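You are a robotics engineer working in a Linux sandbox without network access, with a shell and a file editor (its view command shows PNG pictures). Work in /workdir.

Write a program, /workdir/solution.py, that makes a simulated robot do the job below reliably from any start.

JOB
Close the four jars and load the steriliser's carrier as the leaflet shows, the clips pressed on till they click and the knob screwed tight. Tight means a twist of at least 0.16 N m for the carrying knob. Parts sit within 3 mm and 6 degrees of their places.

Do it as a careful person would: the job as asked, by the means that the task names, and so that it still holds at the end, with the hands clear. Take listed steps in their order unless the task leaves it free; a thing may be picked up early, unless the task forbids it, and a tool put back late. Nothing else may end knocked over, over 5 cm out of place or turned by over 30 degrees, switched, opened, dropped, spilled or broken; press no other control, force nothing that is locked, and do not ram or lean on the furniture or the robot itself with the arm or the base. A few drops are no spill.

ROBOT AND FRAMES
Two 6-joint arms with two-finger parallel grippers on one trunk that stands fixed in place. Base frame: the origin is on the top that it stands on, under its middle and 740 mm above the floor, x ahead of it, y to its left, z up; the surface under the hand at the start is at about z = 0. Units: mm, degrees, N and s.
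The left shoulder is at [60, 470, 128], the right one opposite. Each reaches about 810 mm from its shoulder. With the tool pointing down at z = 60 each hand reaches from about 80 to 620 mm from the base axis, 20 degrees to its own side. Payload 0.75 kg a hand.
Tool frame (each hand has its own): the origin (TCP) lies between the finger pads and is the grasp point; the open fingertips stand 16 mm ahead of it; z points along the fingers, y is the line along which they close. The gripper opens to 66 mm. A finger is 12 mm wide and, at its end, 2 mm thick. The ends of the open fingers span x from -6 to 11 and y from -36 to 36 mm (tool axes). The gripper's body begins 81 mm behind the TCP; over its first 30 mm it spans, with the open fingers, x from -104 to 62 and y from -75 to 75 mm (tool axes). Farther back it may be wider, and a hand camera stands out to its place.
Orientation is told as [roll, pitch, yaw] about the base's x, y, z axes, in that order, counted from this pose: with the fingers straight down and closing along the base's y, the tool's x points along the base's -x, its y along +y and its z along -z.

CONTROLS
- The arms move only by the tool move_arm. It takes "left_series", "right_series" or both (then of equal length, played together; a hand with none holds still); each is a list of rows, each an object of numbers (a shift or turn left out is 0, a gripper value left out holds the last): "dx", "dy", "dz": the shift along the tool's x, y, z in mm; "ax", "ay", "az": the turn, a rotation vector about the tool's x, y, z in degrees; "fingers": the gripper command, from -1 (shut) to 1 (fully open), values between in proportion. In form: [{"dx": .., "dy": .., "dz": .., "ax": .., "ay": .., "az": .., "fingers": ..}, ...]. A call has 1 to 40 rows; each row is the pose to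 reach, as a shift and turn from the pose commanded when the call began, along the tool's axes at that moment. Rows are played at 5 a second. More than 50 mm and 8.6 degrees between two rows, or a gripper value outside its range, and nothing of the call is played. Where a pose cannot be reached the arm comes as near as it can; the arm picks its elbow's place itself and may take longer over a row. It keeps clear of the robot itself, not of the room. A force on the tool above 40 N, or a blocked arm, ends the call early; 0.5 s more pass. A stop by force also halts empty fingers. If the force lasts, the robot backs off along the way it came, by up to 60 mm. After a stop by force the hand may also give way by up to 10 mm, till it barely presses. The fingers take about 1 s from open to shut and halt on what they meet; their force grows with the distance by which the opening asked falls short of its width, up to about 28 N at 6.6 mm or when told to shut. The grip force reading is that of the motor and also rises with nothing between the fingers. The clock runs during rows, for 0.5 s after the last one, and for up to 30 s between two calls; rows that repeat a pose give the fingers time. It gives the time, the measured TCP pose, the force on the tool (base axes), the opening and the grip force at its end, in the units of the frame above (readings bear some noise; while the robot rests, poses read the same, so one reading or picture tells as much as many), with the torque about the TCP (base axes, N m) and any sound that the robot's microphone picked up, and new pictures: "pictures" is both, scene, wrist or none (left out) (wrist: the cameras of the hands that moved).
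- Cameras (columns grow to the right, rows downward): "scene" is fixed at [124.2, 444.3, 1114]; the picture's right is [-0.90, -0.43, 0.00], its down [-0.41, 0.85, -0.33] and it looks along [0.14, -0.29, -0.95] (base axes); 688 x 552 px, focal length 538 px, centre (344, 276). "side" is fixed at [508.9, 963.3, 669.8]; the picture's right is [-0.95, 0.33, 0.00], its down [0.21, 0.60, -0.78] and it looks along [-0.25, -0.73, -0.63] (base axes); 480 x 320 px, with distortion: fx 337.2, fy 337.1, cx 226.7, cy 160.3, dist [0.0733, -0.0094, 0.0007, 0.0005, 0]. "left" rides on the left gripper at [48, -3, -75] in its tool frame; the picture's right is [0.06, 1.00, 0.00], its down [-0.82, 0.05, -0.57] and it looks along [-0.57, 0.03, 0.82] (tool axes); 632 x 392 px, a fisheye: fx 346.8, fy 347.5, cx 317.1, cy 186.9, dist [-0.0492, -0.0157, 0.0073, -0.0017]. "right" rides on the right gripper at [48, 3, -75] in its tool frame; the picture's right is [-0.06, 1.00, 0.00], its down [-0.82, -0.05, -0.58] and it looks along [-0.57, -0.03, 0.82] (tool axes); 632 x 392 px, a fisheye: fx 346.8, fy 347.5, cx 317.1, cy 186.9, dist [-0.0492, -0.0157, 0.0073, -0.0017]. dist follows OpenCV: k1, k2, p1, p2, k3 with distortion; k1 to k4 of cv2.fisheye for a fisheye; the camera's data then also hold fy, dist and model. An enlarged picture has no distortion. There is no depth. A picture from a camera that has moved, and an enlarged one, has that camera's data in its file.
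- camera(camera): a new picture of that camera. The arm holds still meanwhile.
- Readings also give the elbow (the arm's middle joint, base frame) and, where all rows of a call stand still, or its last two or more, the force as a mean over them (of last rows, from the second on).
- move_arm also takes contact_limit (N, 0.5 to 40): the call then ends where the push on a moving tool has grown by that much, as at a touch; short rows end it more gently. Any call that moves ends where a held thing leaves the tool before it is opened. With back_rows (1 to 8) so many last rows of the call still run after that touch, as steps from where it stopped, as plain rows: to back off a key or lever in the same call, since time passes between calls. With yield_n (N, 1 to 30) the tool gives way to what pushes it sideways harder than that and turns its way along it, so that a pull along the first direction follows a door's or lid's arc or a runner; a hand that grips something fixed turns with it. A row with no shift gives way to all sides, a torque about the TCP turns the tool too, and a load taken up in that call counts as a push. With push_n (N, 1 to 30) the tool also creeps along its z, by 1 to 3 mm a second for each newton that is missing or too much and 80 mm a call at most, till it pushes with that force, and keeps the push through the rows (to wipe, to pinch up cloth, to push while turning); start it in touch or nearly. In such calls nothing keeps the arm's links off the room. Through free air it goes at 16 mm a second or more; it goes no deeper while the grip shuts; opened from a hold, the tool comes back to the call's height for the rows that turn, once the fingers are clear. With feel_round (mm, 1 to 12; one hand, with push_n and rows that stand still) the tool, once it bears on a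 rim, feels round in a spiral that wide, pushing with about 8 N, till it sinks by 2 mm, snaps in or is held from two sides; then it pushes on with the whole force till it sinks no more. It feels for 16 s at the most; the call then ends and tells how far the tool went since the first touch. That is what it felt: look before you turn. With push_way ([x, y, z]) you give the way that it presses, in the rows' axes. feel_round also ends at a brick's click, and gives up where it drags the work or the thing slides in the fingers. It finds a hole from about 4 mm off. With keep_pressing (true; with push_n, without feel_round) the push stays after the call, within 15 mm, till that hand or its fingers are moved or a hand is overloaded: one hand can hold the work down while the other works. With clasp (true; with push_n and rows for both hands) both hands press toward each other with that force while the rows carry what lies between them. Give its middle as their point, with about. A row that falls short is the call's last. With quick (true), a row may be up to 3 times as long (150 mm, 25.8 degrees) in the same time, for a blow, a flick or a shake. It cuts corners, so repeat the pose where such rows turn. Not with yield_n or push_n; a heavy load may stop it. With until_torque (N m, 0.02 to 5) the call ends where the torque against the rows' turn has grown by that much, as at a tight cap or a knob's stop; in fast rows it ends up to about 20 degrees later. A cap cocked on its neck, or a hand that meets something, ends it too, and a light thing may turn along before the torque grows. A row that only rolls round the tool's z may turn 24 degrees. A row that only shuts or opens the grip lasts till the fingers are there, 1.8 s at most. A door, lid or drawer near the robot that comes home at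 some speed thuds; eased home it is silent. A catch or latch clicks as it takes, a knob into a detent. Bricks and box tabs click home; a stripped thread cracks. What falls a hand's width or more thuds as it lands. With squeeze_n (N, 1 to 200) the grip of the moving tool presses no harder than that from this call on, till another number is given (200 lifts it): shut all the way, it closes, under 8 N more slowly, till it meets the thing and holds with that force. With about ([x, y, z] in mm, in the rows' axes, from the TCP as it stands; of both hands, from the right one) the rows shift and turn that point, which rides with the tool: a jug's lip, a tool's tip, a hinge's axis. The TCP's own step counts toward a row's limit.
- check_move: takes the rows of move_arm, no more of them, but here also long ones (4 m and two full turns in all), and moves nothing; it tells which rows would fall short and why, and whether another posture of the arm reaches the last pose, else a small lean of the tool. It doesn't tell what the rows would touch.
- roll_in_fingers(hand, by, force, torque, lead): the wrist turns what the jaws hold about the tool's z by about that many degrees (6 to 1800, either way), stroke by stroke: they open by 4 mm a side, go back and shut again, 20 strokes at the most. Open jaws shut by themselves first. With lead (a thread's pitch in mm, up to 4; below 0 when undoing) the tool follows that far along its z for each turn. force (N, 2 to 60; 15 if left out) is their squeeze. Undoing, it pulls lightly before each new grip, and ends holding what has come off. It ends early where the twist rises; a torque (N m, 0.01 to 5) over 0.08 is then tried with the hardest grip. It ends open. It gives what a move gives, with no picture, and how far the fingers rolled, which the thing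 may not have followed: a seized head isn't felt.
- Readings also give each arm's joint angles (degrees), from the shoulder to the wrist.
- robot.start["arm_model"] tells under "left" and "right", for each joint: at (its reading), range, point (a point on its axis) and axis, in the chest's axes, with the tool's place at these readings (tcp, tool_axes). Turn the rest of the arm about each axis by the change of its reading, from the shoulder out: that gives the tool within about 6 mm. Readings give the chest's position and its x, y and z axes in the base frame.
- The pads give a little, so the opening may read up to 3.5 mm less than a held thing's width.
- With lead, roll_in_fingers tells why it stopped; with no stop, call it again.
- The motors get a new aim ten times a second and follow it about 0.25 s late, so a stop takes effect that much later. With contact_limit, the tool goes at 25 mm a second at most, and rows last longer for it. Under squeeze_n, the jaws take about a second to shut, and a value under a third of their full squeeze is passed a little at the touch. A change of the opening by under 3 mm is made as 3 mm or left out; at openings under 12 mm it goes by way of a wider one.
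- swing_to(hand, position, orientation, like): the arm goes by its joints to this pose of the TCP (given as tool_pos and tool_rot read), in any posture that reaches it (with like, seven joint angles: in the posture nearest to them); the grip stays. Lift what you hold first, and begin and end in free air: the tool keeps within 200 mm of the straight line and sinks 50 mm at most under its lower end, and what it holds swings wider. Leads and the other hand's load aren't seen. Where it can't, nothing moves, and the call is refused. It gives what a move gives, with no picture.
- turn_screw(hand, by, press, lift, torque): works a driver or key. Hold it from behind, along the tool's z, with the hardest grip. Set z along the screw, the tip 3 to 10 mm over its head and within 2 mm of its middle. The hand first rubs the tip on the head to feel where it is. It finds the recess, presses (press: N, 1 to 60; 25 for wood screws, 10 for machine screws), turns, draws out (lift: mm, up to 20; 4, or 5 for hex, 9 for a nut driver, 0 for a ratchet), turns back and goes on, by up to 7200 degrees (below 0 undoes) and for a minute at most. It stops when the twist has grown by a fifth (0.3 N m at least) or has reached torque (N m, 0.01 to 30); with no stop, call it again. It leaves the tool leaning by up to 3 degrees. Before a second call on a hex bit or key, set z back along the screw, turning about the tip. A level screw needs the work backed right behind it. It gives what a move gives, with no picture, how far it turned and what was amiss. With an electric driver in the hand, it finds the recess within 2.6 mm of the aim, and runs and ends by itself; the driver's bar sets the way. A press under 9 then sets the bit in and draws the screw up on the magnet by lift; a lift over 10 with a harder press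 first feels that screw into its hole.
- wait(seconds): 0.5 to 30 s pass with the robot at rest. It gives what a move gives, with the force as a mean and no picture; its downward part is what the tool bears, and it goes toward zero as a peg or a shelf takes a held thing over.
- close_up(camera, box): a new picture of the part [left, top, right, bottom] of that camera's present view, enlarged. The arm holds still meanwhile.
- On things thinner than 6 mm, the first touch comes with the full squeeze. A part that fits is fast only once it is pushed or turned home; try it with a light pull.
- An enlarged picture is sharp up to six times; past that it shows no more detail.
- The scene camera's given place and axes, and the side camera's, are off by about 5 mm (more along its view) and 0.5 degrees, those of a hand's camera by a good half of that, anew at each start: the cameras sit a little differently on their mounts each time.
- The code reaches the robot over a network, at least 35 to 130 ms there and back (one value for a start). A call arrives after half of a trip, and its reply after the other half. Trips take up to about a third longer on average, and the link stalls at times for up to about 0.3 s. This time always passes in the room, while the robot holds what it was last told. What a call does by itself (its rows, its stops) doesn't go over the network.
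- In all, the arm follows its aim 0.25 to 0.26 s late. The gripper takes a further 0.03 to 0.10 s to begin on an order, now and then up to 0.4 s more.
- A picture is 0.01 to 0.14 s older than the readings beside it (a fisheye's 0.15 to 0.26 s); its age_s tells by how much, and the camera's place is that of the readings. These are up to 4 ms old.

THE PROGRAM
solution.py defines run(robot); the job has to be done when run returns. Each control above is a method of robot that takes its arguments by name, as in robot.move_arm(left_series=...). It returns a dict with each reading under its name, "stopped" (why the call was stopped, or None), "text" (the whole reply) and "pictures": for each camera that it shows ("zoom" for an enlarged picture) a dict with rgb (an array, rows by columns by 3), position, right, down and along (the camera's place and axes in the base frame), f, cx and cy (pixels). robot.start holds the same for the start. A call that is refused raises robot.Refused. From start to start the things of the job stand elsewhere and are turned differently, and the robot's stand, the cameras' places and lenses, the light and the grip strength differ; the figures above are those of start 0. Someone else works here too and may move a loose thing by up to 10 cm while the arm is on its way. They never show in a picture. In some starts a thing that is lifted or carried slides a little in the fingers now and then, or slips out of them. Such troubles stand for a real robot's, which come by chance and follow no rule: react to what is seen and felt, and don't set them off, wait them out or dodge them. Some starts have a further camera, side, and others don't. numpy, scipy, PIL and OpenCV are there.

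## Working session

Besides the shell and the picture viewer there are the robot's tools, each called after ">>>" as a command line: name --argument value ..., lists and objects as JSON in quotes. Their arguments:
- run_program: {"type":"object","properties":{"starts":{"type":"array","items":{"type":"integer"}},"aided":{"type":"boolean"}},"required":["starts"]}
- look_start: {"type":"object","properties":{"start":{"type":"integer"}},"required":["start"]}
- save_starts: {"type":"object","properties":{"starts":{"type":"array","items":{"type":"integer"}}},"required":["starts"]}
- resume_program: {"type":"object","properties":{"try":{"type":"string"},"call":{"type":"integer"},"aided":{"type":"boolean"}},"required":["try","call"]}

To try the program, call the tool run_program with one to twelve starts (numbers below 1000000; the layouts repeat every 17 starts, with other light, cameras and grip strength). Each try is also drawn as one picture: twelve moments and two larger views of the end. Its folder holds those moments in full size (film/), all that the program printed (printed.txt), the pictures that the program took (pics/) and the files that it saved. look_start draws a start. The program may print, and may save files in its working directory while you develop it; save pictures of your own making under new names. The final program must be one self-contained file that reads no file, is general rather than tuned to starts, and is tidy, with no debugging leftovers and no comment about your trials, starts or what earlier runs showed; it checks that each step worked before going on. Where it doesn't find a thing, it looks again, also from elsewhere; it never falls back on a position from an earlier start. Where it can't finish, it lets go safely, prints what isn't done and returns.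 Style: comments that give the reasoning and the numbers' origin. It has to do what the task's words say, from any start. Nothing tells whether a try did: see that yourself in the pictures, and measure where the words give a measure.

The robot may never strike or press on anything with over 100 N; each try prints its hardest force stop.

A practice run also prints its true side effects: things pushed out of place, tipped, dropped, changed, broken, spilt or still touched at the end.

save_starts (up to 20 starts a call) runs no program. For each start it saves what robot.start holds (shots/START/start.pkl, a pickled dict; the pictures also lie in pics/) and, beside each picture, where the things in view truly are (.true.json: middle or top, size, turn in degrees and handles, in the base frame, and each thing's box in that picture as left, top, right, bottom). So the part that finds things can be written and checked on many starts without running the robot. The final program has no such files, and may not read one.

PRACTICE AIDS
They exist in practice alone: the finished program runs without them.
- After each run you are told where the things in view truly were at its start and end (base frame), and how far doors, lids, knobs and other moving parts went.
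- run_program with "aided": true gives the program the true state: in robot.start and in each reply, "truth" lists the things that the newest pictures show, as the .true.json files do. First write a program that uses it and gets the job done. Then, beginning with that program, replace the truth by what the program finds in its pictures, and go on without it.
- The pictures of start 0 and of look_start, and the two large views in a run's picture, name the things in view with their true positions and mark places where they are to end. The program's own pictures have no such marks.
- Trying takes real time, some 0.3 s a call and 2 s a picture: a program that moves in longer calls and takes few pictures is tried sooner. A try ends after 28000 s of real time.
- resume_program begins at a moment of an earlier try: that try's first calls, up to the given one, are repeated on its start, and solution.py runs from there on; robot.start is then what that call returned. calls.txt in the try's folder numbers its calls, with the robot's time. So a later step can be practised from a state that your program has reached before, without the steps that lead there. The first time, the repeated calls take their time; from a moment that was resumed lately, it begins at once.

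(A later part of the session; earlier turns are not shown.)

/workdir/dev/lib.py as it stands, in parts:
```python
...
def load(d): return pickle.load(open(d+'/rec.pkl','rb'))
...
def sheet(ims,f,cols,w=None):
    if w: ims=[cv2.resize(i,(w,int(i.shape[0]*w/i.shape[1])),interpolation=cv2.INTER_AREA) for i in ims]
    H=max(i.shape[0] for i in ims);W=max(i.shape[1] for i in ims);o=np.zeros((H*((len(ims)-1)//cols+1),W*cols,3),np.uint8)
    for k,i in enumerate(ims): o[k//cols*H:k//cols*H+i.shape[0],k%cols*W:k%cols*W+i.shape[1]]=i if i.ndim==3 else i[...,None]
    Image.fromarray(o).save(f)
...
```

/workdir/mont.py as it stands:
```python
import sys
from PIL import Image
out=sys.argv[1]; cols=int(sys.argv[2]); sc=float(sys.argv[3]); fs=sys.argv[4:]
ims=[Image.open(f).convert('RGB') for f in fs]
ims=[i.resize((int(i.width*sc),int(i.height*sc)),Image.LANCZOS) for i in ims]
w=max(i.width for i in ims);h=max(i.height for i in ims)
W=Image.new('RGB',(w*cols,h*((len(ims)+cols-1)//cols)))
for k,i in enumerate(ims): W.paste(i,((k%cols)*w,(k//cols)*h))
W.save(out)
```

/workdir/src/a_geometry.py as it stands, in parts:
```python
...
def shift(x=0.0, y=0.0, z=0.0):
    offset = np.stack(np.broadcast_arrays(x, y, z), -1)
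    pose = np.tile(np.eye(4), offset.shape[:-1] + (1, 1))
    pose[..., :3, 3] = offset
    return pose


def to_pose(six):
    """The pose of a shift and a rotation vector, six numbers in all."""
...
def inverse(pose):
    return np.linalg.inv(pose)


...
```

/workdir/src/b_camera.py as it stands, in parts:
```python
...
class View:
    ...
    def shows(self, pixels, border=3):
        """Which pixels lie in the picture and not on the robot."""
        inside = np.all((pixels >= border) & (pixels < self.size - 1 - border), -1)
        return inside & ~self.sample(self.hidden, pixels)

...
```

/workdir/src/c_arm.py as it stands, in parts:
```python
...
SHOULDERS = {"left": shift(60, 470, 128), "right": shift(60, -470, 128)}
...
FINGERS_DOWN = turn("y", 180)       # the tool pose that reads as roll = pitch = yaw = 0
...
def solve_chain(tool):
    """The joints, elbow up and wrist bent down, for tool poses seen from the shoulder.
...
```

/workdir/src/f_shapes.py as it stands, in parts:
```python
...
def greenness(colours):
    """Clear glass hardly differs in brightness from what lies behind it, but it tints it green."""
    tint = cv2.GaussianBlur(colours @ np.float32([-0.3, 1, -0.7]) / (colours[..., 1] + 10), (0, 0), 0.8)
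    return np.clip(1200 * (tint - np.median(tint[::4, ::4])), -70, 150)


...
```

>>> run_program --starts '[0,19]' --aided true

```text
start 0: the program ran to its end; ended at 249 s after 113 calls; force stops 0; side effects: none; picture: runs/015_start0/film.png
truly, at the start (base frame, mm): jar carrier middle [374.0, 45.0, 74.0], turned -92.0 degrees; cherry jar middle [193.0, 301.0, 41.0], turned -99.0 degrees; rubber seal middle [223.0, -137.0, 18.0], turned 178.0 degrees; glass lid middle [552.0, 182.0, 9.0], turned 3.0 degrees; bean jar middle [488.0, 333.0, 41.0], turned 152.0 degrees; rubber seal middle [220.0, -221.0, 18.0], turned 178.0 degrees; glass lid middle [178.0, 41.0, 9.0], turned 155.0 degrees; mirabelle jar middle [474.0, 588.0, 41.0], turned 169.0 degrees; rubber seal middle [217.0, -305.0, 18.0], turned 178.0 degrees; glass lid middle [425.0, 451.0, 9.0], turned 24.0 degrees; damson jar middle [554.0, 74.0, 41.0], turned 128.0 degrees; rubber seal middle [214.0, -389.0, 18.0], turned 178.0 degrees; glass lid middle [209.0, 419.0, 9.0], turned 134.0 degrees; preserving thermometer middle [573.0, -157.0, 98.0], turned -92.0 degrees; spring clip middle [649.0, -237.0, 7.0], turned 86.0 degrees; spring clip middle [551.0, -19.0, 7.0], turned -44.0 degrees
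truly, at the end (base frame, mm): jar carrier middle [374.0, 45.0, 74.0], turned -92.0 degrees; cherry jar middle [423.0, 89.0, 53.0], turned -39.0 degrees; rubber seal middle [223.0, -137.0, 18.0], turned 178.0 degrees; glass lid middle [552.0, 182.0, 9.0], turned 3.0 degrees; bean jar middle [488.0, 333.0, 41.0], turned 152.0 degrees; rubber seal middle [220.0, -221.0, 18.0], turned 178.0 degrees; glass lid middle [178.0, 41.0, 9.0], turned 155.0 degrees; mirabelle jar middle [474.0, 588.0, 41.0], turned 169.0 degrees; rubber seal middle [217.0, -305.0, 18.0], turned 178.0 degrees; glass lid middle [425.0, 451.0, 9.0], turned 24.0 degrees; damson jar middle [554.0, 74.0, 41.0], turned 128.0 degrees; rubber seal middle [214.0, -389.0, 18.0], turned 178.0 degrees; glass lid middle [209.0, 419.0, 9.0], turned 134.0 degrees; preserving thermometer middle [573.0, -157.0, 98.0], turned -92.0 degrees; spring clip middle [649.0, -237.0, 7.0], turned 86.0 degrees; spring clip middle [551.0, -19.0, 7.0], turned -44.0 degrees
py", line 1690, in run
    for k in JARS: stage(b,None,k)
                   ~~~~~^^^^^^^^^^
  File "solution.py", line 1686, in stage
    bring(b,t,seat,host,st);st.append(t);snap(b)
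    ~~~~~^^^^^^^^^^^^^^^^^^
  File "solution.py", line 1671, in bring
    held=b.take(arm,t,grip,near)
  File "solution.py", line 1591, in take
    raise Lost(thing)
<run_path>.Lost: the bean jar is not where it was

start 19: the program ran to its end; ended at 364 s after 186 calls; force stops 0; side effects: none; picture: runs/015_start19/film.png
truly, at the start (base frame, mm): jar carrier middle [395.0, -51.0, 74.0], turned -89.0 degrees; cherry jar middle [403.0, 212.0, 41.0], turned -27.0 degrees; rubber seal middle [283.0, -239.0, 18.0], turned -180.0 degrees; glass lid middle [330.0, 116.0, 9.0], turned 75.0 degrees; bean jar middle [203.0, -9.0, 41.0], turned 116.0 degrees; rubber seal middle [284.0, -323.0, 18.0], turned -180.0 degrees; glass lid middle [172.0, 246.0, 9.0], turned -145.0 degrees; mirabelle jar middle [399.0, 389.0, 41.0], turned -34.0 degrees; rubber seal middle [285.0, -407.0, 18.0], turned -180.0 degrees; glass lid middle [527.0, 275.0, 9.0], turned -50.0 degrees; damson jar middle [267.0, 240.0, 41.0], turned 66.0 degrees; rubber seal middle [285.0, -491.0, 18.0], turned -180.0 degrees; glass lid middle [208.0, 424.0, 9.0], turned 13.0 degrees; preserving thermometer middle [509.0, -225.0, 98.0], turned -105.0 degrees; spring clip middle [581.0, -41.0, 7.0], turned -123.0 degrees; spring clip middle [387.0, -320.0, 7.0], turned 153.0 degrees
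truly, at the end (base frame, mm): jar carrier middle [395.0, -51.0, 74.0], turned -89.0 degrees; cherry jar middle [441.0, -3.0, 53.0], turned 22.0 degrees; rubber seal middle [283.0, -239.0, 18.0], turned -180.0 degrees; glass lid middle [330.0, 116.0, 9.0], turned 75.0 degrees; bean jar middle [443.0, -96.0, 53.0], turned 152.0 degrees; rubber seal middle [284.0, -323.0, 18.0], turned -180.0 degrees; glass lid middle [172.0, 246.0, 9.0], turned -145.0 degrees; mirabelle jar middle [347.0, -6.0, 53.0], turned -36.0 degrees; rubber seal middle [285.0, -407.0, 18.0], turned -180.0 degrees; glass lid middle [527.0, 275.0, 9.0], turned -50.0 degrees; damson jar middle [363.0, -106.0, 49.0], turned -102.0 degrees; rubber seal middle [285.0, -491.0, 18.0], turned -180.0 degrees; glass lid middle [208.0, 424.0, 9.0], turned 13.0 degrees; preserving thermometer middle [509.0, -225.0, 98.0], turned -105.0 degrees; spring clip middle [581.0, -41.0, 7.0], turned -123.0 degrees; spring clip middle [387.0, -320.0, 7.0], turned 153.0 degrees
   bring(b,t,seat,host,st);st.append(t);snap(b)
    ~~~~~^^^^^^^^^^^^^^^^^^
  File "solution.py", line 1670, in bring
    arm,grip,stop,cost=plan(b.arms,t,seat,near,there)
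                       ~~~~^^^^^^^^^^^^^^^^^^^^^^^^^^
  File "solution.py", line 1511, in plan
    raise Trouble(f"no arm can bring the {thing.kind.name} to its place")
<run_path>.Trouble: no arm can bring the seal to its place
```

```bash
cd /workdir && grep -v 'cal' runs/015_start0/out.txt | cut -c1-200; echo; grep -v 'cal' runs/015_start19/out.txt | cut -c1-200; ls runs/015_start19
```

```text
[22] scene carrier [387.53  44.25  -1.88   0.23  -0.56 -91.7 ] 0.9142020099233492
[22] missing ['clip']
[74] look_around [120. 600.   0.] ['clip']
[76] look_around [120. 400.   0.] ['clip']
[82] look_around [ 120. -600.    0.] []
[82] carrier [387.53  44.25   0.    -0.    -0.   -91.7 ]
[82] leaflet [629.97 256.01   4.83  -0.14  -0.37   0.73]
[82] stand [ 588.29 -157.66   -2.12    0.05    0.01   87.96]
[82] seal [ 241.16 -227.11   10.32    0.05   -0.22  177.95]
[82] seal [ 243.67 -142.28   10.86    0.04   -0.18  178.18]
[82] seal [ 236.04 -395.3    11.38    0.     -0.3   178.12]
[82] seal [ 238.63 -311.41   10.65    0.06   -0.24  177.92]
[82] rack [ 239.8  -268.52   -3.61    0.29   -0.03   -1.67]
[82] cherry jar [205.05 298.62  -1.8   -0.19  -0.05  -1.23]
[82] bean jar [504.44 331.54 -11.12  -0.02   0.18   4.63]
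[82] mirabelle jar [486.66 588.59  -6.88  -0.2    0.19   1.96]
[82] damson jar [569.15  72.53  -2.81  -0.11  -0.05  -0.7 ]
[82] lid [566.83 180.84  -4.49   0.02   0.03  -0.71]
[82] lid [220.28 416.52  -3.65  -0.01  -0.07  -0.06]
[82] lid [192.21  36.98  -4.34   0.03   0.     0.53]
[82] lid [436.81 450.81  -3.93  -0.01  -0.02  -0.9 ]
[82] knob [ 531.97 -379.24   -6.38   -0.     -0.01   -0.1 ]
[82] thermometer [ 588.21 -158.07    3.88   -0.09    0.05   -0.88]
[82] clip [561.93 -23.92   6.3   85.21 -33.87 -34.01]
[82] clip [ 544.62 -247.14    7.27   19.25 -117.17 -117.18]
[82] clip [ 319.27 -247.75    6.14   70.71  -67.11  -67.09]
[82] clip [  49.53 -610.03   13.78   -0.02    0.01    0.8 ]
[82] plan [('left', 0, 0, [436.0, 90.0])] 1.08 2
[88] measure cherry jar moved [ 0.42  0.07  2.34 -0.06 -0.2  -0.6 ] score 0.69 seen 1.00
[91]   settle [-1.19 -1.25  1.11]
[92]   settle [-1.01  0.77  0.03]
[93]   settle [ 0.2   0.49 -0.39]
[94] measure cherry jar moved [-0.3   0.29 -0.07  0.06 -0.11  0.89] score 0.70 seen 0.93
[95] gripped 55.7 27.9
[98] in hand cherry jar [ 0.1   0.41 -0.63  0.14 -0.14 -0.13] score 0.56 seen 0.87
[99] measure carrier moved [ 0.37 -0.45  0.01 -0.06 -0.11 -0.05] score 0.90 seen 0.34
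[101]   settle [ 0.96  1.14 -4.01]
[102]   settle [-0.8   0.47 -4.32]
[103]   settle [-0.76  0.46 -4.8 ]
[104]   settle [-0.4   0.96 -3.01]
[105]   low [-0.93  0.22  1.78]
[106]   down [ 0.45 -0.82  3.88] [7.1, -8.2, 10.3] None
[110] measure cherry jar moved [ 0.14  0.89 -0.56  0.77 -0.12 -0.88] score 0.66 seen 1.00
[110] PLACED cherry jar off [  0.43  -0.94   3.33   0.1   -0.61 -30.89]
[110]    truth cherry jar [423.0, 89.0, 53.0] -39.0 0 [12.0, 93.0]
[110] plan [('left', 1, 10, [433.0, -4.0])] 1.36 2
[113] measure bean jar moved [-1.53  5.71 -4.19  0.03  0.07 -0.  ] score 0.32 seen 1.00
  File "solution.py", line 1754, in run
    try: _run(_rec)
         ~~~~^^^^^^
  File "solution.py", line 1690, in run
    for k in JARS: stage(b,None,k)
                   ~~~~~^^^^^^^^^^
  File "solution.py", line 1686, in stage
    bring(b,t,seat,host,st);st.append(t);snap(b)
    ~~~~~^^^^^^^^^^^^^^^^^^
  File "solution.py", line 1671, in bring
    held=b.take(arm,t,grip,near)
  File "solution.py", line 1591, in take
    raise Lost(thing)
<run_path>.Lost: the bean jar is not where it was

[113] real time 280 cpu 36

[23] scene carrier [400.94 -57.3   -3.53  -0.15  -0.6  -88.35] 0.9196845292987688
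[23] missing ['clip']
[77] look_around [120. 600.   0.] []
[77] carrier [400.94 -57.3    0.     0.     0.   -88.35]
[77] leaflet [604.34 257.06   8.31  -0.05   0.29  -3.03]
[77] stand [ 514.57 -231.38   -0.04    0.07   -0.06   74.97]
[77] seal [ 297.17 -498.32   13.04    0.02    0.09 -179.44]
[77] seal [ 295.29 -329.86   13.22    0.02    0.04 -179.36]
[77] seal [ 296.25 -414.07   13.35    0.02    0.07 -179.32]
[77] seal [ 294.45 -245.63   13.43    0.04   -0.01 -179.1 ]
[77] rack [ 295.74 -372.03   -2.42    0.17   -0.01    0.64]
[77] cherry jar [407.64 205.8    0.11   0.03  -0.17  -2.22]
[77] bean jar [207.37 -13.27  -7.25   0.28  -0.04  -5.66]
[77] mirabelle jar [404.41 385.12  -3.44  -0.21  -0.35   4.41]
[77] damson jar [271.92 232.58   3.17   0.06   0.03  -1.55]
[77] lid [211.35 419.6   -4.25  -0.04  -0.01   0.14]
[77] lid [175.96 240.71  -3.99  -0.02  -0.01  -0.14]
[77] lid [531.94 271.22  -4.13  -0.03   0.02   0.29]
[77] lid [335.13 110.29  -4.93   0.01   0.02  -2.29]
[77] knob [ 439.53 -533.95   -8.17   -0.08   -0.04   -0.75]
[77] thermometer [ 515.28 -231.35    5.81    0.04   -0.07   -0.26]
[77] clip [ 395.62 -322.63    7.35   26.96  112.31  112.11]
[77] clip [582.4  -43.72   6.96  50.38 -92.81 -92.78]
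[77] clip [ 184.8  -166.59    6.85   64.     77.15   77.12]
[77] clip [182.3  599.7   25.33  -0.01  -0.01  -0.39]
[77] plan [('left', 4, 20, [446.0, -9.0])] 1.31 2
[81] measure cherry jar moved [ 0.5  -0.83  0.64 -0.2  -0.01  0.24] score 0.74 seen 1.00
[84]   settle [ 2.13  1.1  -0.13]
[85]   settle [0.13 1.38 1.36]
[86]   settle [1.26 1.07 1.96]
[87]   settle [-0.55  0.28  0.86]
[88] measure cherry jar moved [-1.06  0.3   0.31  0.04  0.43 -0.14] score 0.67 seen 0.85
[89] gripped 55.6 31.3
[92] in hand cherry jar [-0.06 -0.2  -0.84 -0.45  0.05  0.37] score 0.58 seen 0.79
[93] measure carrier moved [ 0.28  0.12  0.44  0.09 -0.02 -0.04] score 0.82 seen 0.34
[95]   settle [-0.47  3.4  -5.57]
[96]   settle [0.56 1.97 0.01]
[97]   settle [-0.75  0.82 -2.99]
[98]   settle [ 1.01 -0.54  1.29]
[99]   low [ 1.11 -0.97  1.09]
[100]   settle [ 1.24 -1.33  0.89]
[101]   settle [ 1.14 -1.27  0.78]
[102]   settle [0.8  0.36 0.8 ]
[103]   settle [ 1.27 -1.27  0.69]
[104]   down [ 1.05 -2.06  3.87] [-5.7, 6.4, 7.3] None
[108] measure cherry jar moved [-0.44  0.64 -0.45  0.22  0.35 -0.13] score 0.51 seen 1.00
[108] PLACED cherry jar off [  -0.34   -1.54    3.86   -0.56    0.07 -134.97]
[108]    truth cherry jar [441.0, -3.0, 53.0] 22.0 0 [12.0, 93.0]
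[108] plan [('right', 0, 0, [449.0, -103.0])] 1.08 2
[115] measure bean jar moved [ 3.16  0.81  4.9   0.16 -0.31  0.49] score 0.43 seen 1.00
[118]   settle [ 1.63 -0.9  -0.79]
[119]   settle [ 0.41 -0.6   1.11]
[120]   settle [ 0.71  0.71 -0.38]
[121] measure bean jar moved [-1.92 -0.91  0.1  -0.76 -0.36  0.27] score 0.45 seen 0.94
[122] gripped 52.6 30.8
[125] in hand bean jar [ 0.68 -0.13 -0.05 -0.12  2.09 -0.15] score 0.49 seen 0.86
[126] measure carrier moved [-0.19 -0.41 -0.17 -0.17 -0.05 -0.04] score 0.83 seen 0.47
[128]   settle [-0.26 -0.25 -1.7 ]
[129]   settle [ 0.61  1.48 -0.6 ]
[130]   settle [0.35 0.14 0.7 ]
[131]   low [0.28 1.95 1.11]
[132]   settle [-0.57  0.34 -0.39]
[133]   down [1.01 0.85 1.07] [0.4, 2.2, 5.0] None
[137] measure bean jar moved [-1.98  3.94 -2.16  1.38 -0.6   1.56] score 0.51 seen 1.00
[137] PLACED bean jar off [ -3.85   2.39  -1.26   1.    -2.04 151.28]
[137]    truth bean jar [443.0, -96.0, 53.0] 152.0 0 [12.0, 93.0]
[137] plan [('left', 0, 0, [353.0, -12.0])] 1.12 2
[144] measure mirabelle jar moved [ 0.55 -2.42  4.44  0.   -0.24 -1.46] score 0.68 seen 1.00
[147]   settle [-0.94 -0.75  0.08]
[148]   settle [ 0.06 -0.5  -0.63]
[149] measure mirabelle jar moved [0.22 0.35 0.13 0.15 0.03 1.63] score 0.69 seen 0.94
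[150] gripped 55.9 31.1
[153] in hand mirabelle jar [-1.02 -0.27  3.66  0.34 -2.17 -0.08] score 0.49 seen 0.89
[154] measure carrier moved [ 0.09  0.15 -0.05  0.09  0.15  0.06] score 0.84 seen 0.36
[156]   settle [-1.1   0.09 -2.85]
[157]   settle [-1.66 -0.14  5.63]
[158]   settle [ 0.03  1.33 -1.24]
[159]   settle [0.19 0.58 1.15]
[160]   low [ 0.42  0.03 -1.95]
[161]   down [-0.49 -0.39  0.43] [-0.8, 2.4, -2.5] None
[165] measure mirabelle jar moved [-1.99  0.78 -1.51 -0.05  0.07  0.36] score 0.42 seen 1.00
[165] PLACED mirabelle jar off [   2.11    1.24   -1.12   -0.19    0.44 -149.54]
[165]    truth mirabelle jar [347.0, -6.0, 53.0] -36.0 0 [12.0, 93.0]
[165] plan [('left', 5, 30, [356.0, -105.0])] 1.64 2
[168] measure damson jar moved [ 0.66  0.09 -2.89  0.04 -0.08  0.  ] score 0.98 seen 1.00
[171]   settle [0.04 0.04 0.4 ]
[172] measure damson jar moved [-0.25  0.49  0.49  0.02  0.06  0.01] score 0.87 seen 0.88
[173] gripped 55.4 31.1
[177] in hand damson jar [ 5.65  0.42  1.57 -0.38  5.12 -0.25] score 0.95 seen 0.75
[178] measure carrier moved [ 0.38  0.62 -0.24 -0.03 -0.13  0.07] score 0.83 seen 0.41
[180]   settle [-0.4  -0.48  0.52]
[181]   low [ 6.35 -3.54 10.58]
[182]   down [ 6.77 -4.09 13.45] [6.8, -13.1, 10.3] None
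[186] measure damson jar moved [-0.23 -0.67  2.92  0.   -0.06  0.05] score 0.23 seen 1.00
[186] PLACED damson jar off [ -2.37   7.56  13.22   2.09   1.17 -74.89]
[186]    truth damson jar [363.0, -106.0, 49.0] -102.0 71 [-2.0, 100.0]
  File "solution.py", line 1754, in run
    try: _run(_rec)
         ~~~~^^^^^^
  File "solution.py", line 1691, in run
    for k in JARS[:2]: stage(b,SEAL,k)
                       ~~~~~^^^^^^^^^^
  File "solution.py", line 1686, in stage
    bring(b,t,seat,host,st);st.append(t);snap(b)
    ~~~~~^^^^^^^^^^^^^^^^^^
  File "solution.py", line 1670, in bring
    arm,grip,stop,cost=plan(b.arms,t,seat,near,there)
                       ~~~~^^^^^^^^^^^^^^^^^^^^^^^^^^
  File "solution.py", line 1511, in plan
    raise Trouble(f"no arm can bring the {thing.kind.name} to its place")
<run_path>.Trouble: no arm can bring the seal to its place

[186] real time 454 cpu 37
calls.txt
film
film.png
out.txt
pics
printed.txt
rec.pkl
s0077.snap
s0094.snap
s0108.snap
s0127.snap
s0137.snap
s0155.snap
s0165.snap
s0179.snap
s0186.snap
solution.py
v0081_001.jpg
v0088_002.jpg
v0092_003.jpg
v0093_004.jpg
v0108_005.jpg
v0115_006.jpg
v0121_007.jpg
v0125_008.jpg
v0126_009.jpg
v0137_010.jpg
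v0144_011.jpg
v0149_012.jpg
v0153_013.jpg
v0154_014.jpg
v0165_015.jpg
v0168_016.jpg
v0172_017.jpg
v0177_018.jpg
v0178_019.jpg
v0186_020.jpg
```

View /workdir/runs/015_start19/film.png

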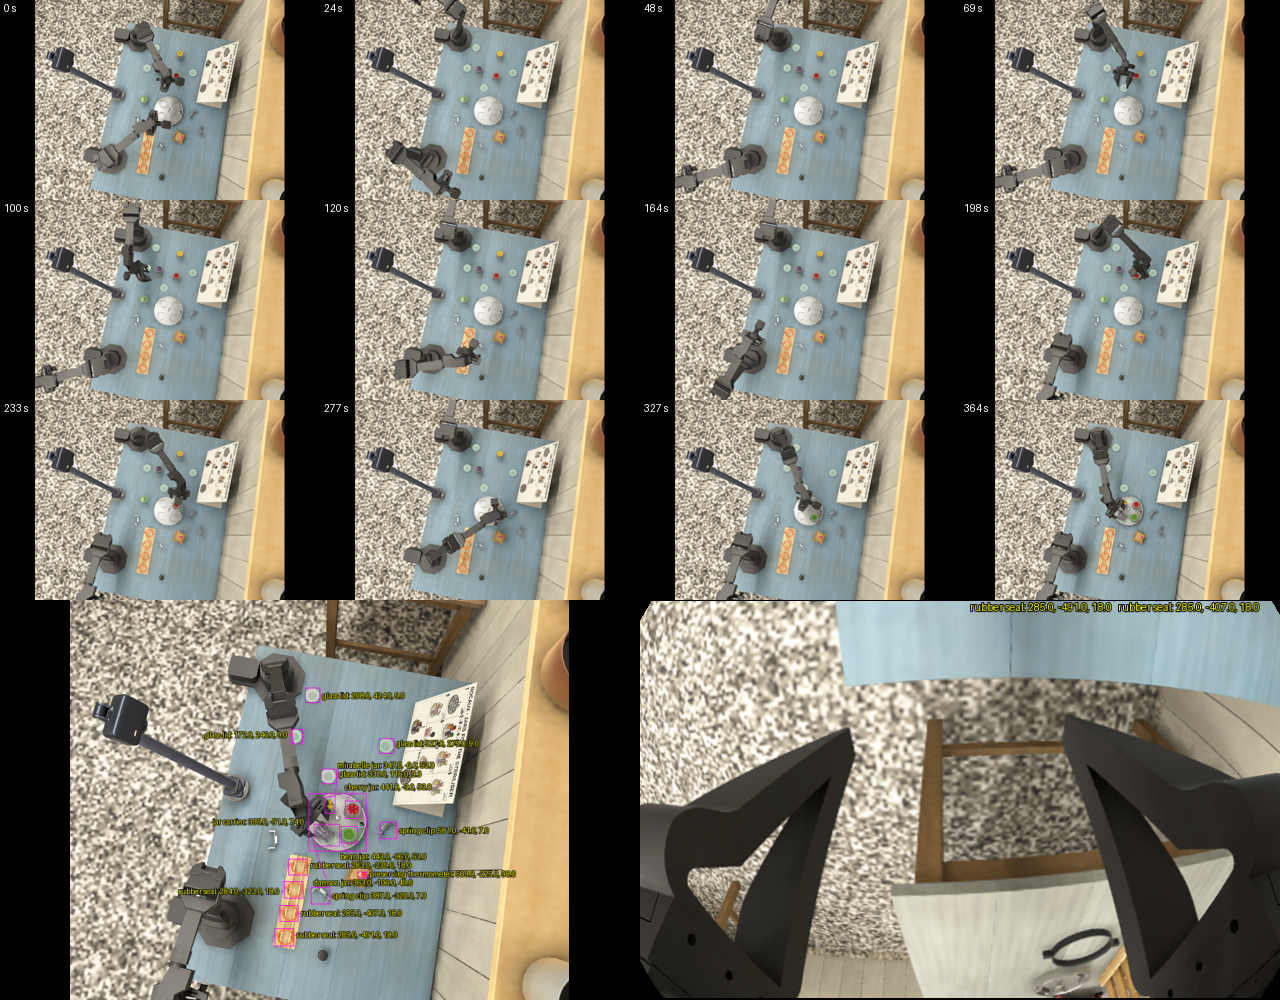

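```bash
cd /workdir && python3 mont.py /tmp/a.png 5 0.5 runs/015_start19/v0*.jpg
```

```text
(no output)
```

View /tmp/a.png

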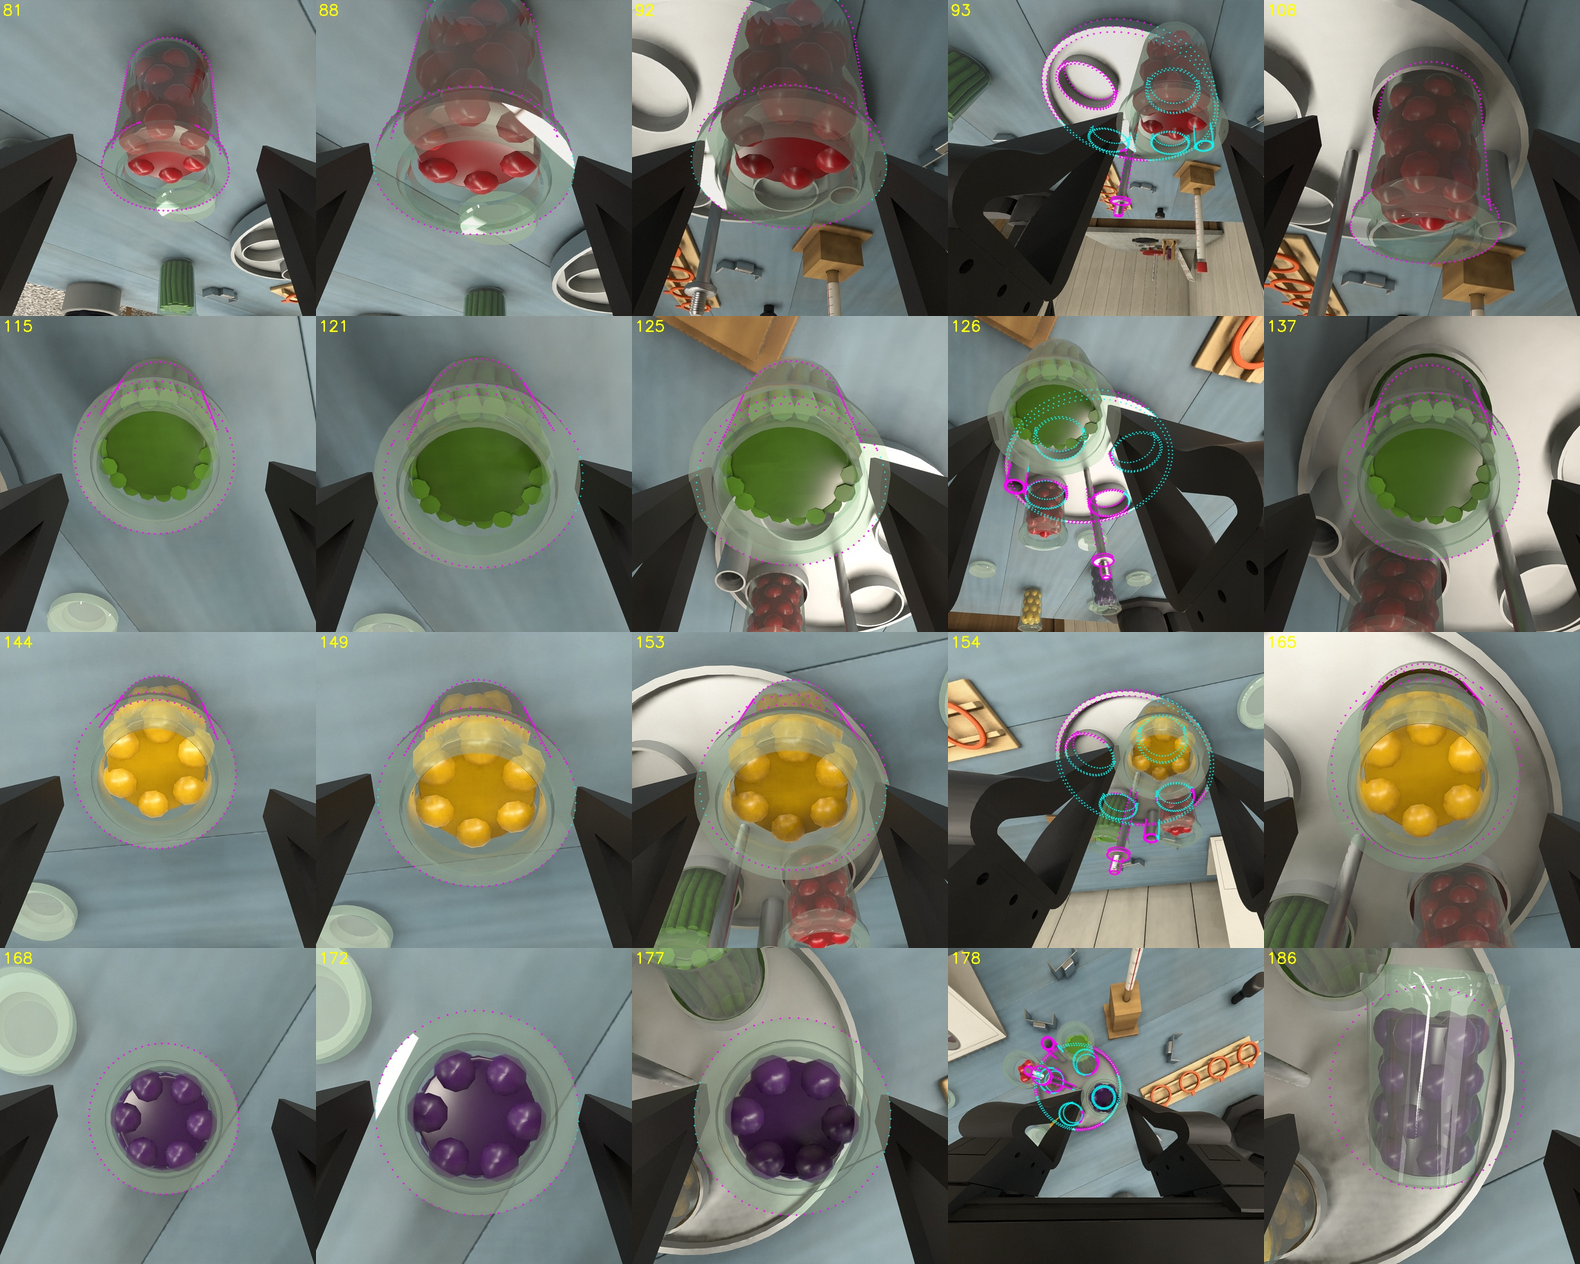

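```bash
cd /workdir && cat dev/lib.py && cat > dev/q1.py <<'E'
import sys,pickle,numpy as np
exec(open('dev/lib.py').read())
run=sys.argv[1];a,b=int(sys.argv[2]),int(sys.argv[3])
start,calls,SAVE=pickle.load(open(f'runs/{run}/rec.pkl','rb'))
cmd={}
def rp(r,side):
    p=shift(*r[side+'_tool_pos']);p[:3,:3]=Rotation.from_euler('xyz',r[side+'_tool_rot'],degrees=True).as_matrix();return p@FINGERS_DOWN
for i,(n,k,r) in enumerate(calls,1):
    if n=='swing_to':
        p=shift(*k['position']);p[:3,:3]=Rotation.from_euler('xyz',k['orientation'],degrees=True).as_matrix();cmd[k['hand']]=p@FINGERS_DOWN
    if n=='move_arm':
        side='left' if 'left_series' in k else 'right';rows=k[side+'_series']
        P=[cmd[side]@to_pose([w[c] for c in ('dx','dy','dz','ax','ay','az')]) for w in rows]
        Q=solve_chain(inverse(SHOULDERS[side])@np.array([cmd[side]]+P));cmd[side]=P[-1]
        if a<=i<=b:
            q=solve_chain(inverse(SHOULDERS[side])@rp(r,side))
            print(i,side,len(rows),'q',q,'lead',Q[-1]-q,'lastdir',Q[-1]-Q[max(0,len(Q)-5)],'tcp',rp(r,side)[:3,3]-P[-1][:3,3],'F',r[side+'_wrist_force'])
E
python3 dev/q1.py 015_start19 154 161; python3 dev/q1.py 015_start19 93 104;python3 dev/q1.py 015_start0 99 106
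```

```text
import pickle,glob,sys,time,os
from PIL import Image
exec(''.join(open(f).read() for f in sorted(glob.glob('/workdir/src/[a-z]_*.py'))))
np.set_printoptions(suppress=True,precision=2,linewidth=220)
def load(d): return pickle.load(open(d+'/rec.pkl','rb'))
def rpy(p,r):
    T=shift(*p);T[:3,:3]=Rotation.from_euler('xyz',r,degrees=True).as_matrix();return T@FINGERS_DOWN
def dots(view,P,im=None,sc=1,col=(255,0,0),r=1):
    if im is None: im=cv2.resize(view.rgb,None,fx=sc,fy=sc,interpolation=cv2.INTER_CUBIC)
    sc=im.shape[1]/view.rgb.shape[1]
    for u in view.pixels(P):
        if np.all(np.abs(u)<5000): cv2.circle(im,(int((u[0]+.5)*sc*8-4),int((u[1]+.5)*sc*8-4)),int(8*r),col,-1,cv2.LINE_AA,3)
    return im
def sheet(ims,f,cols,w=None):
    if w: ims=[cv2.resize(i,(w,int(i.shape[0]*w/i.shape[1])),interpolation=cv2.INTER_AREA) for i in ims]
    H=max(i.shape[0] for i in ims);W=max(i.shape[1] for i in ims);o=np.zeros((H*((len(ims)-1)//cols+1),W*cols,3),np.uint8)
    for k,i in enumerate(ims): o[k//cols*H:k//cols*H+i.shape[0],k%cols*W:k%cols*W+i.shape[1]]=i if i.ndim==3 else i[...,None]
    Image.fromarray(o).save(f)
def stitched(S):
    v=View(S['scene']);big=np.zeros((552*3,688*3,3),np.uint8);c=v.centre*3
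    for t in S['tiles']:
        w=View(t);k=3*v.focal[0]/w.focal[0];x,y=np.rint((c-k*w.centre)/3).astype(int).clip(0)
        g=v.rgb[y:y+184,x:x+229].mean()/w.rgb.mean()
        cv2.warpAffine(np.clip(w.rgb*g,0,255).astype(np.uint8),np.array([[k,0,c[0]-k*w.centre[0]],[0,k,c[1]-k*w.centre[1]]]),big.shape[1::-1],big,cv2.INTER_LINEAR,cv2.BORDER_TRANSPARENT)
    return View(dict(S['scene'],rgb=big,f=v.focal[0]*3,cx=c[0],cy=c[1]))
def log(*a): print(*a)
SAVE={}
155 left 9 q [-57.92  48.81  34.05  -1.91  97.96 -43.88] lead [-0.04  0.03 -2.14 -0.15  0.81  0.22] lastdir [-0.    7.9  -4.76  0.01 -3.19  0.06] tcp [ -0.82   3.06 -10.83] F [-4.2, 5.5, -1.8]
156 left 4 q [-58.03  49.05  34.93  -1.82  97.48 -43.75] lead [-0.18 -2.19 -1.46  0.03  0.66  0.09] lastdir [-0.24 -1.97  1.55  0.27 -0.62  0.01] tcp [  0.47   2.41 -28.96] F [13.5, -20.9, -0.5]
157 left 4 q [-58.12  48.98  33.41  -1.76  98.85 -43.78] lead [ 0.   -2.25 -0.02 -0.05 -0.67  0.16] lastdir [ 0.09 -0.13 -0.08 -0.02  0.03  0.03] tcp [ -1.09   2.04 -22.12] F [-1.8, 2.7, -5.3]
158 left 4 q [-57.9   49.08  34.56  -1.74  97.89 -43.62] lead [-0.12 -2.15 -1.14 -0.1   0.18  0.02] lastdir [ 0.1   0.2   0.03 -0.04 -0.11  0.02] tcp [ -0.06   3.   -26.93] F [13.8, -22.0, 0.4]
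159 left 4 q [-57.89  49.4   33.5   -1.82  98.56 -43.64] lead [-0.12 -2.48 -0.12 -0.06 -0.51  0.02] lastdir [ 0.01 -0.02 -0.04 -0.04 -0.02 -0.02] tcp [  0.1    2.56 -24.93] F [1.9, -3.3, -4.7]
160 left 7 q [-57.9   48.57  39.09  -1.81  93.65 -43.7 ] lead [-0.01 -2.3  -1.01 -0.34  0.34  0.06] lastdir [-0.   -0.27  2.34 -0.04 -2.11  0.01] tcp [ -0.41   3.02 -27.84] F [13.3, -20.8, -1.1]
161 left 3 q [-57.89  48.11  40.08  -2.03  92.92 -43.69] lead [-0.02 -1.02 -0.92 -0.12  0.08  0.15] lastdir [-0.    0.82  1.07  0.   -0.98  0.1 ] tcp [ -1.19   2.99 -14.8 ] F [-0.8, 2.4, -2.5]
94 left 3 q [-46.71  45.13  44.61 -14.85  75.92  43.72] lead [ 0.03 -0.15 -2.02  0.11  0.66 -0.22] lastdir [ -3.65  13.66 -18.91   1.2    6.06  -5.86] tcp [ -3.25   2.67 -13.28] F [-11.8, 12.9, -5.8]
95 left 4 q [-46.42  45.22  45.17 -14.67  75.37  43.82] lead [-0.12 -2.11 -1.27 -0.06  0.2  -0.03] lastdir [ 0.14 -1.88  1.3   0.01 -1.    0.29] tcp [ -1.27   3.48 -30.08] F [16.8, -16.4, -0.6]
96 left 4 q [-46.44  45.18  44.24 -14.64  75.93  43.75] lead [-0.16 -2.3  -0.53 -0.14 -0.43  0.06] lastdir [-0.07 -0.23 -0.18 -0.05 -0.07  0.02] tcp [ -0.52   3.57 -28.21] F [10.9, -12.4, -2.1]
97 left 3 q [-46.6   44.98  45.21 -14.67  75.02  43.61] lead [-0.04 -2.08 -1.53 -0.15  0.43  0.2 ] lastdir [-0.04  0.02 -0.04 -0.04 -0.05 -0.  ] tcp [ -1.56   3.12 -31.28] F [16.2, -16.3, -0.6]
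98 left 4 q [-46.46  45.2   44.06 -14.91  75.64  43.77] lead [-0.18 -2.34 -0.48  0.07 -0.15  0.1 ] lastdir [ 0.   -0.03 -0.09 -0.02  0.04  0.05] tcp [ -0.04   2.42 -27.82] F [4.5, -5.0, -4.0]
99 left 7 q [-46.5   45.18  47.6  -15.14  72.07  44.86] lead [-0.16 -0.27 -0.76 -0.17  0.21 -0.15] lastdir [-0.04  0.18  1.47 -0.05 -1.44  0.39] tcp [ 0.36  2.97 -7.5 ] F [5.2, -4.7, 6.1]
100 left 8 q [-46.49  45.56  46.92 -15.14  72.53  44.6 ] lead [-0.17 -0.65 -0.08  0.09 -0.18  0.07] lastdir [-0.3   0.29  0.88  0.45 -1.27  0.48] tcp [ 0.32  1.75 -7.4 ] F [7.7, -7.7, 8.7]
101 left 8 q [-46.45  45.44  47.18 -15.26  72.36  44.8 ] lead [-0.22 -0.49 -0.28  0.24  0.03 -0.13] lastdir [-0.3   0.3   0.89  0.45 -0.92  0.3 ] tcp [ 0.53  1.76 -6.72] F [7.2, -7.0, 9.1]
102 left 8 q [-46.42  45.42  47.14 -15.11  72.7   44.77] lead [-0.27 -0.45 -0.21  0.13 -0.27 -0.12] lastdir [-0.3   0.3   0.89  0.45 -0.92  0.48] tcp [ 0.56  2.81 -6.21] F [0.3, 0.4, 5.8]
103 left 8 q [-46.49  45.34  47.38 -15.16  72.15  44.67] lead [-0.22 -0.35 -0.44  0.17  0.27 -0.04] lastdir [-0.3   0.3   0.88  0.45 -0.92  0.48] tcp [ 0.95  1.72 -6.06] F [2.6, -1.9, 7.0]
104 left 3 q [-46.47  45.33  47.42 -15.36  72.03  44.66] lead [-0.25 -0.23  0.33  0.33 -0.42  0.19] lastdir [-0.01  0.1   0.81 -0.05 -0.81  0.22] tcp [ 1.    1.15 -0.54] F [-5.7, 6.4, 7.3]
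100 left 2 q [-45.98  38.69  55.08   1.66  87.9  -57.37] lead [-0.26 -0.8  -0.06 -0.   -0.09 -0.13] lastdir [-0.17  2.64  1.96  0.09 -2.23  0.02] tcp [ 1.18  2.31 -7.68] F [1.4, -0.6, 1.3]
101 left 8 q [-46.24  38.82  55.06   1.57  87.62 -57.04] lead [-0.29 -1.3   0.37  0.27 -0.33 -0.54] lastdir [-0.36  1.66  2.02  0.8  -1.32 -0.74] tcp [  1.12   1.38 -10.15] F [-0.6, 1.4, -0.7]
102 left 8 q [-46.51  38.49  55.69   1.72  87.21 -57.53] lead [-0.09 -1.18 -0.27  0.06  0.09 -0.2 ] lastdir [-0.62  1.52  2.05  0.81 -1.35 -0.37] tcp [ -0.29   1.22 -12.28] F [5.6, -5.8, 1.4]
103 left 8 q [-46.41  38.35  56.03   1.53  86.89 -57.42] lead [-0.17 -1.18 -0.64  0.22  0.41 -0.31] lastdir [-0.62  1.42  2.06  0.82 -1.37 -0.8 ] tcp [ -0.38   1.51 -14.19] F [7.0, -7.3, 0.1]
104 left 8 q [-46.36  38.11  56.11   1.56  86.91 -57.37] lead [-0.21 -1.04 -0.77  0.2   0.42 -0.38] lastdir [-0.63  1.35  2.07  0.84 -1.38 -0.82] tcp [ -0.28   2.14 -13.59] F [6.0, -4.9, 0.8]
105 left 4 q [-46.46  38.01  58.82   1.58  83.95 -57.54] lead [-0.12 -0.58 -0.79  0.07  0.27 -0.24] lastdir [-0.    0.36  2.69 -0.12 -3.12 -0.03] tcp [-1.13  2.48 -9.44] F [4.9, -4.6, 1.2]
106 left 4 q [-46.43  38.02  58.97   1.58  83.43 -57.53] lead [-0.02 -0.37 -0.28  0.06 -0.06 -0.04] lastdir [ 0.13  0.22  0.66  0.   -0.85  0.22] tcp [-1.12  1.12 -4.91] F [7.1, -8.2, 10.3]
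```

```bash
cd /workdir
cat >> dev/lib.py <<'E'
def views(run):
    out=[]
    for call,d,pose,pil in load('/workdir/runs/'+run)[2]['views']:
        v=object.__new__(View);v.__dict__.update(d);v.rgb=cv2.imdecode(d['rgb'],1);v.layers={}
        v.hidden=np.unpackbits(d['hidden'])[:v.rgb.shape[0]*v.rgb.shape[1]].reshape(v.rgb.shape[:2])>0
        out.append((call,v,pose,pil))
    return out
E
cat > dev/q2.py <<'E'
exec(open('dev/lib.py').read())
V={c:(v,p) for c,v,p,_ in views('015_start19')};V.update({c+1000:(v,p) for c,v,p,_ in views('015_start0')})
ims=[]
for c in (115,137,1113): ims.append(V[c][0].rgb)
for c in (115,137,1113): ims.append(np.clip(greenness(V[c][0].colours)+90,0,255).astype(np.uint8))
sheet(ims,'/tmp/a.png',3)
E
python3 dev/q2.py
```

```text
(no output)
```

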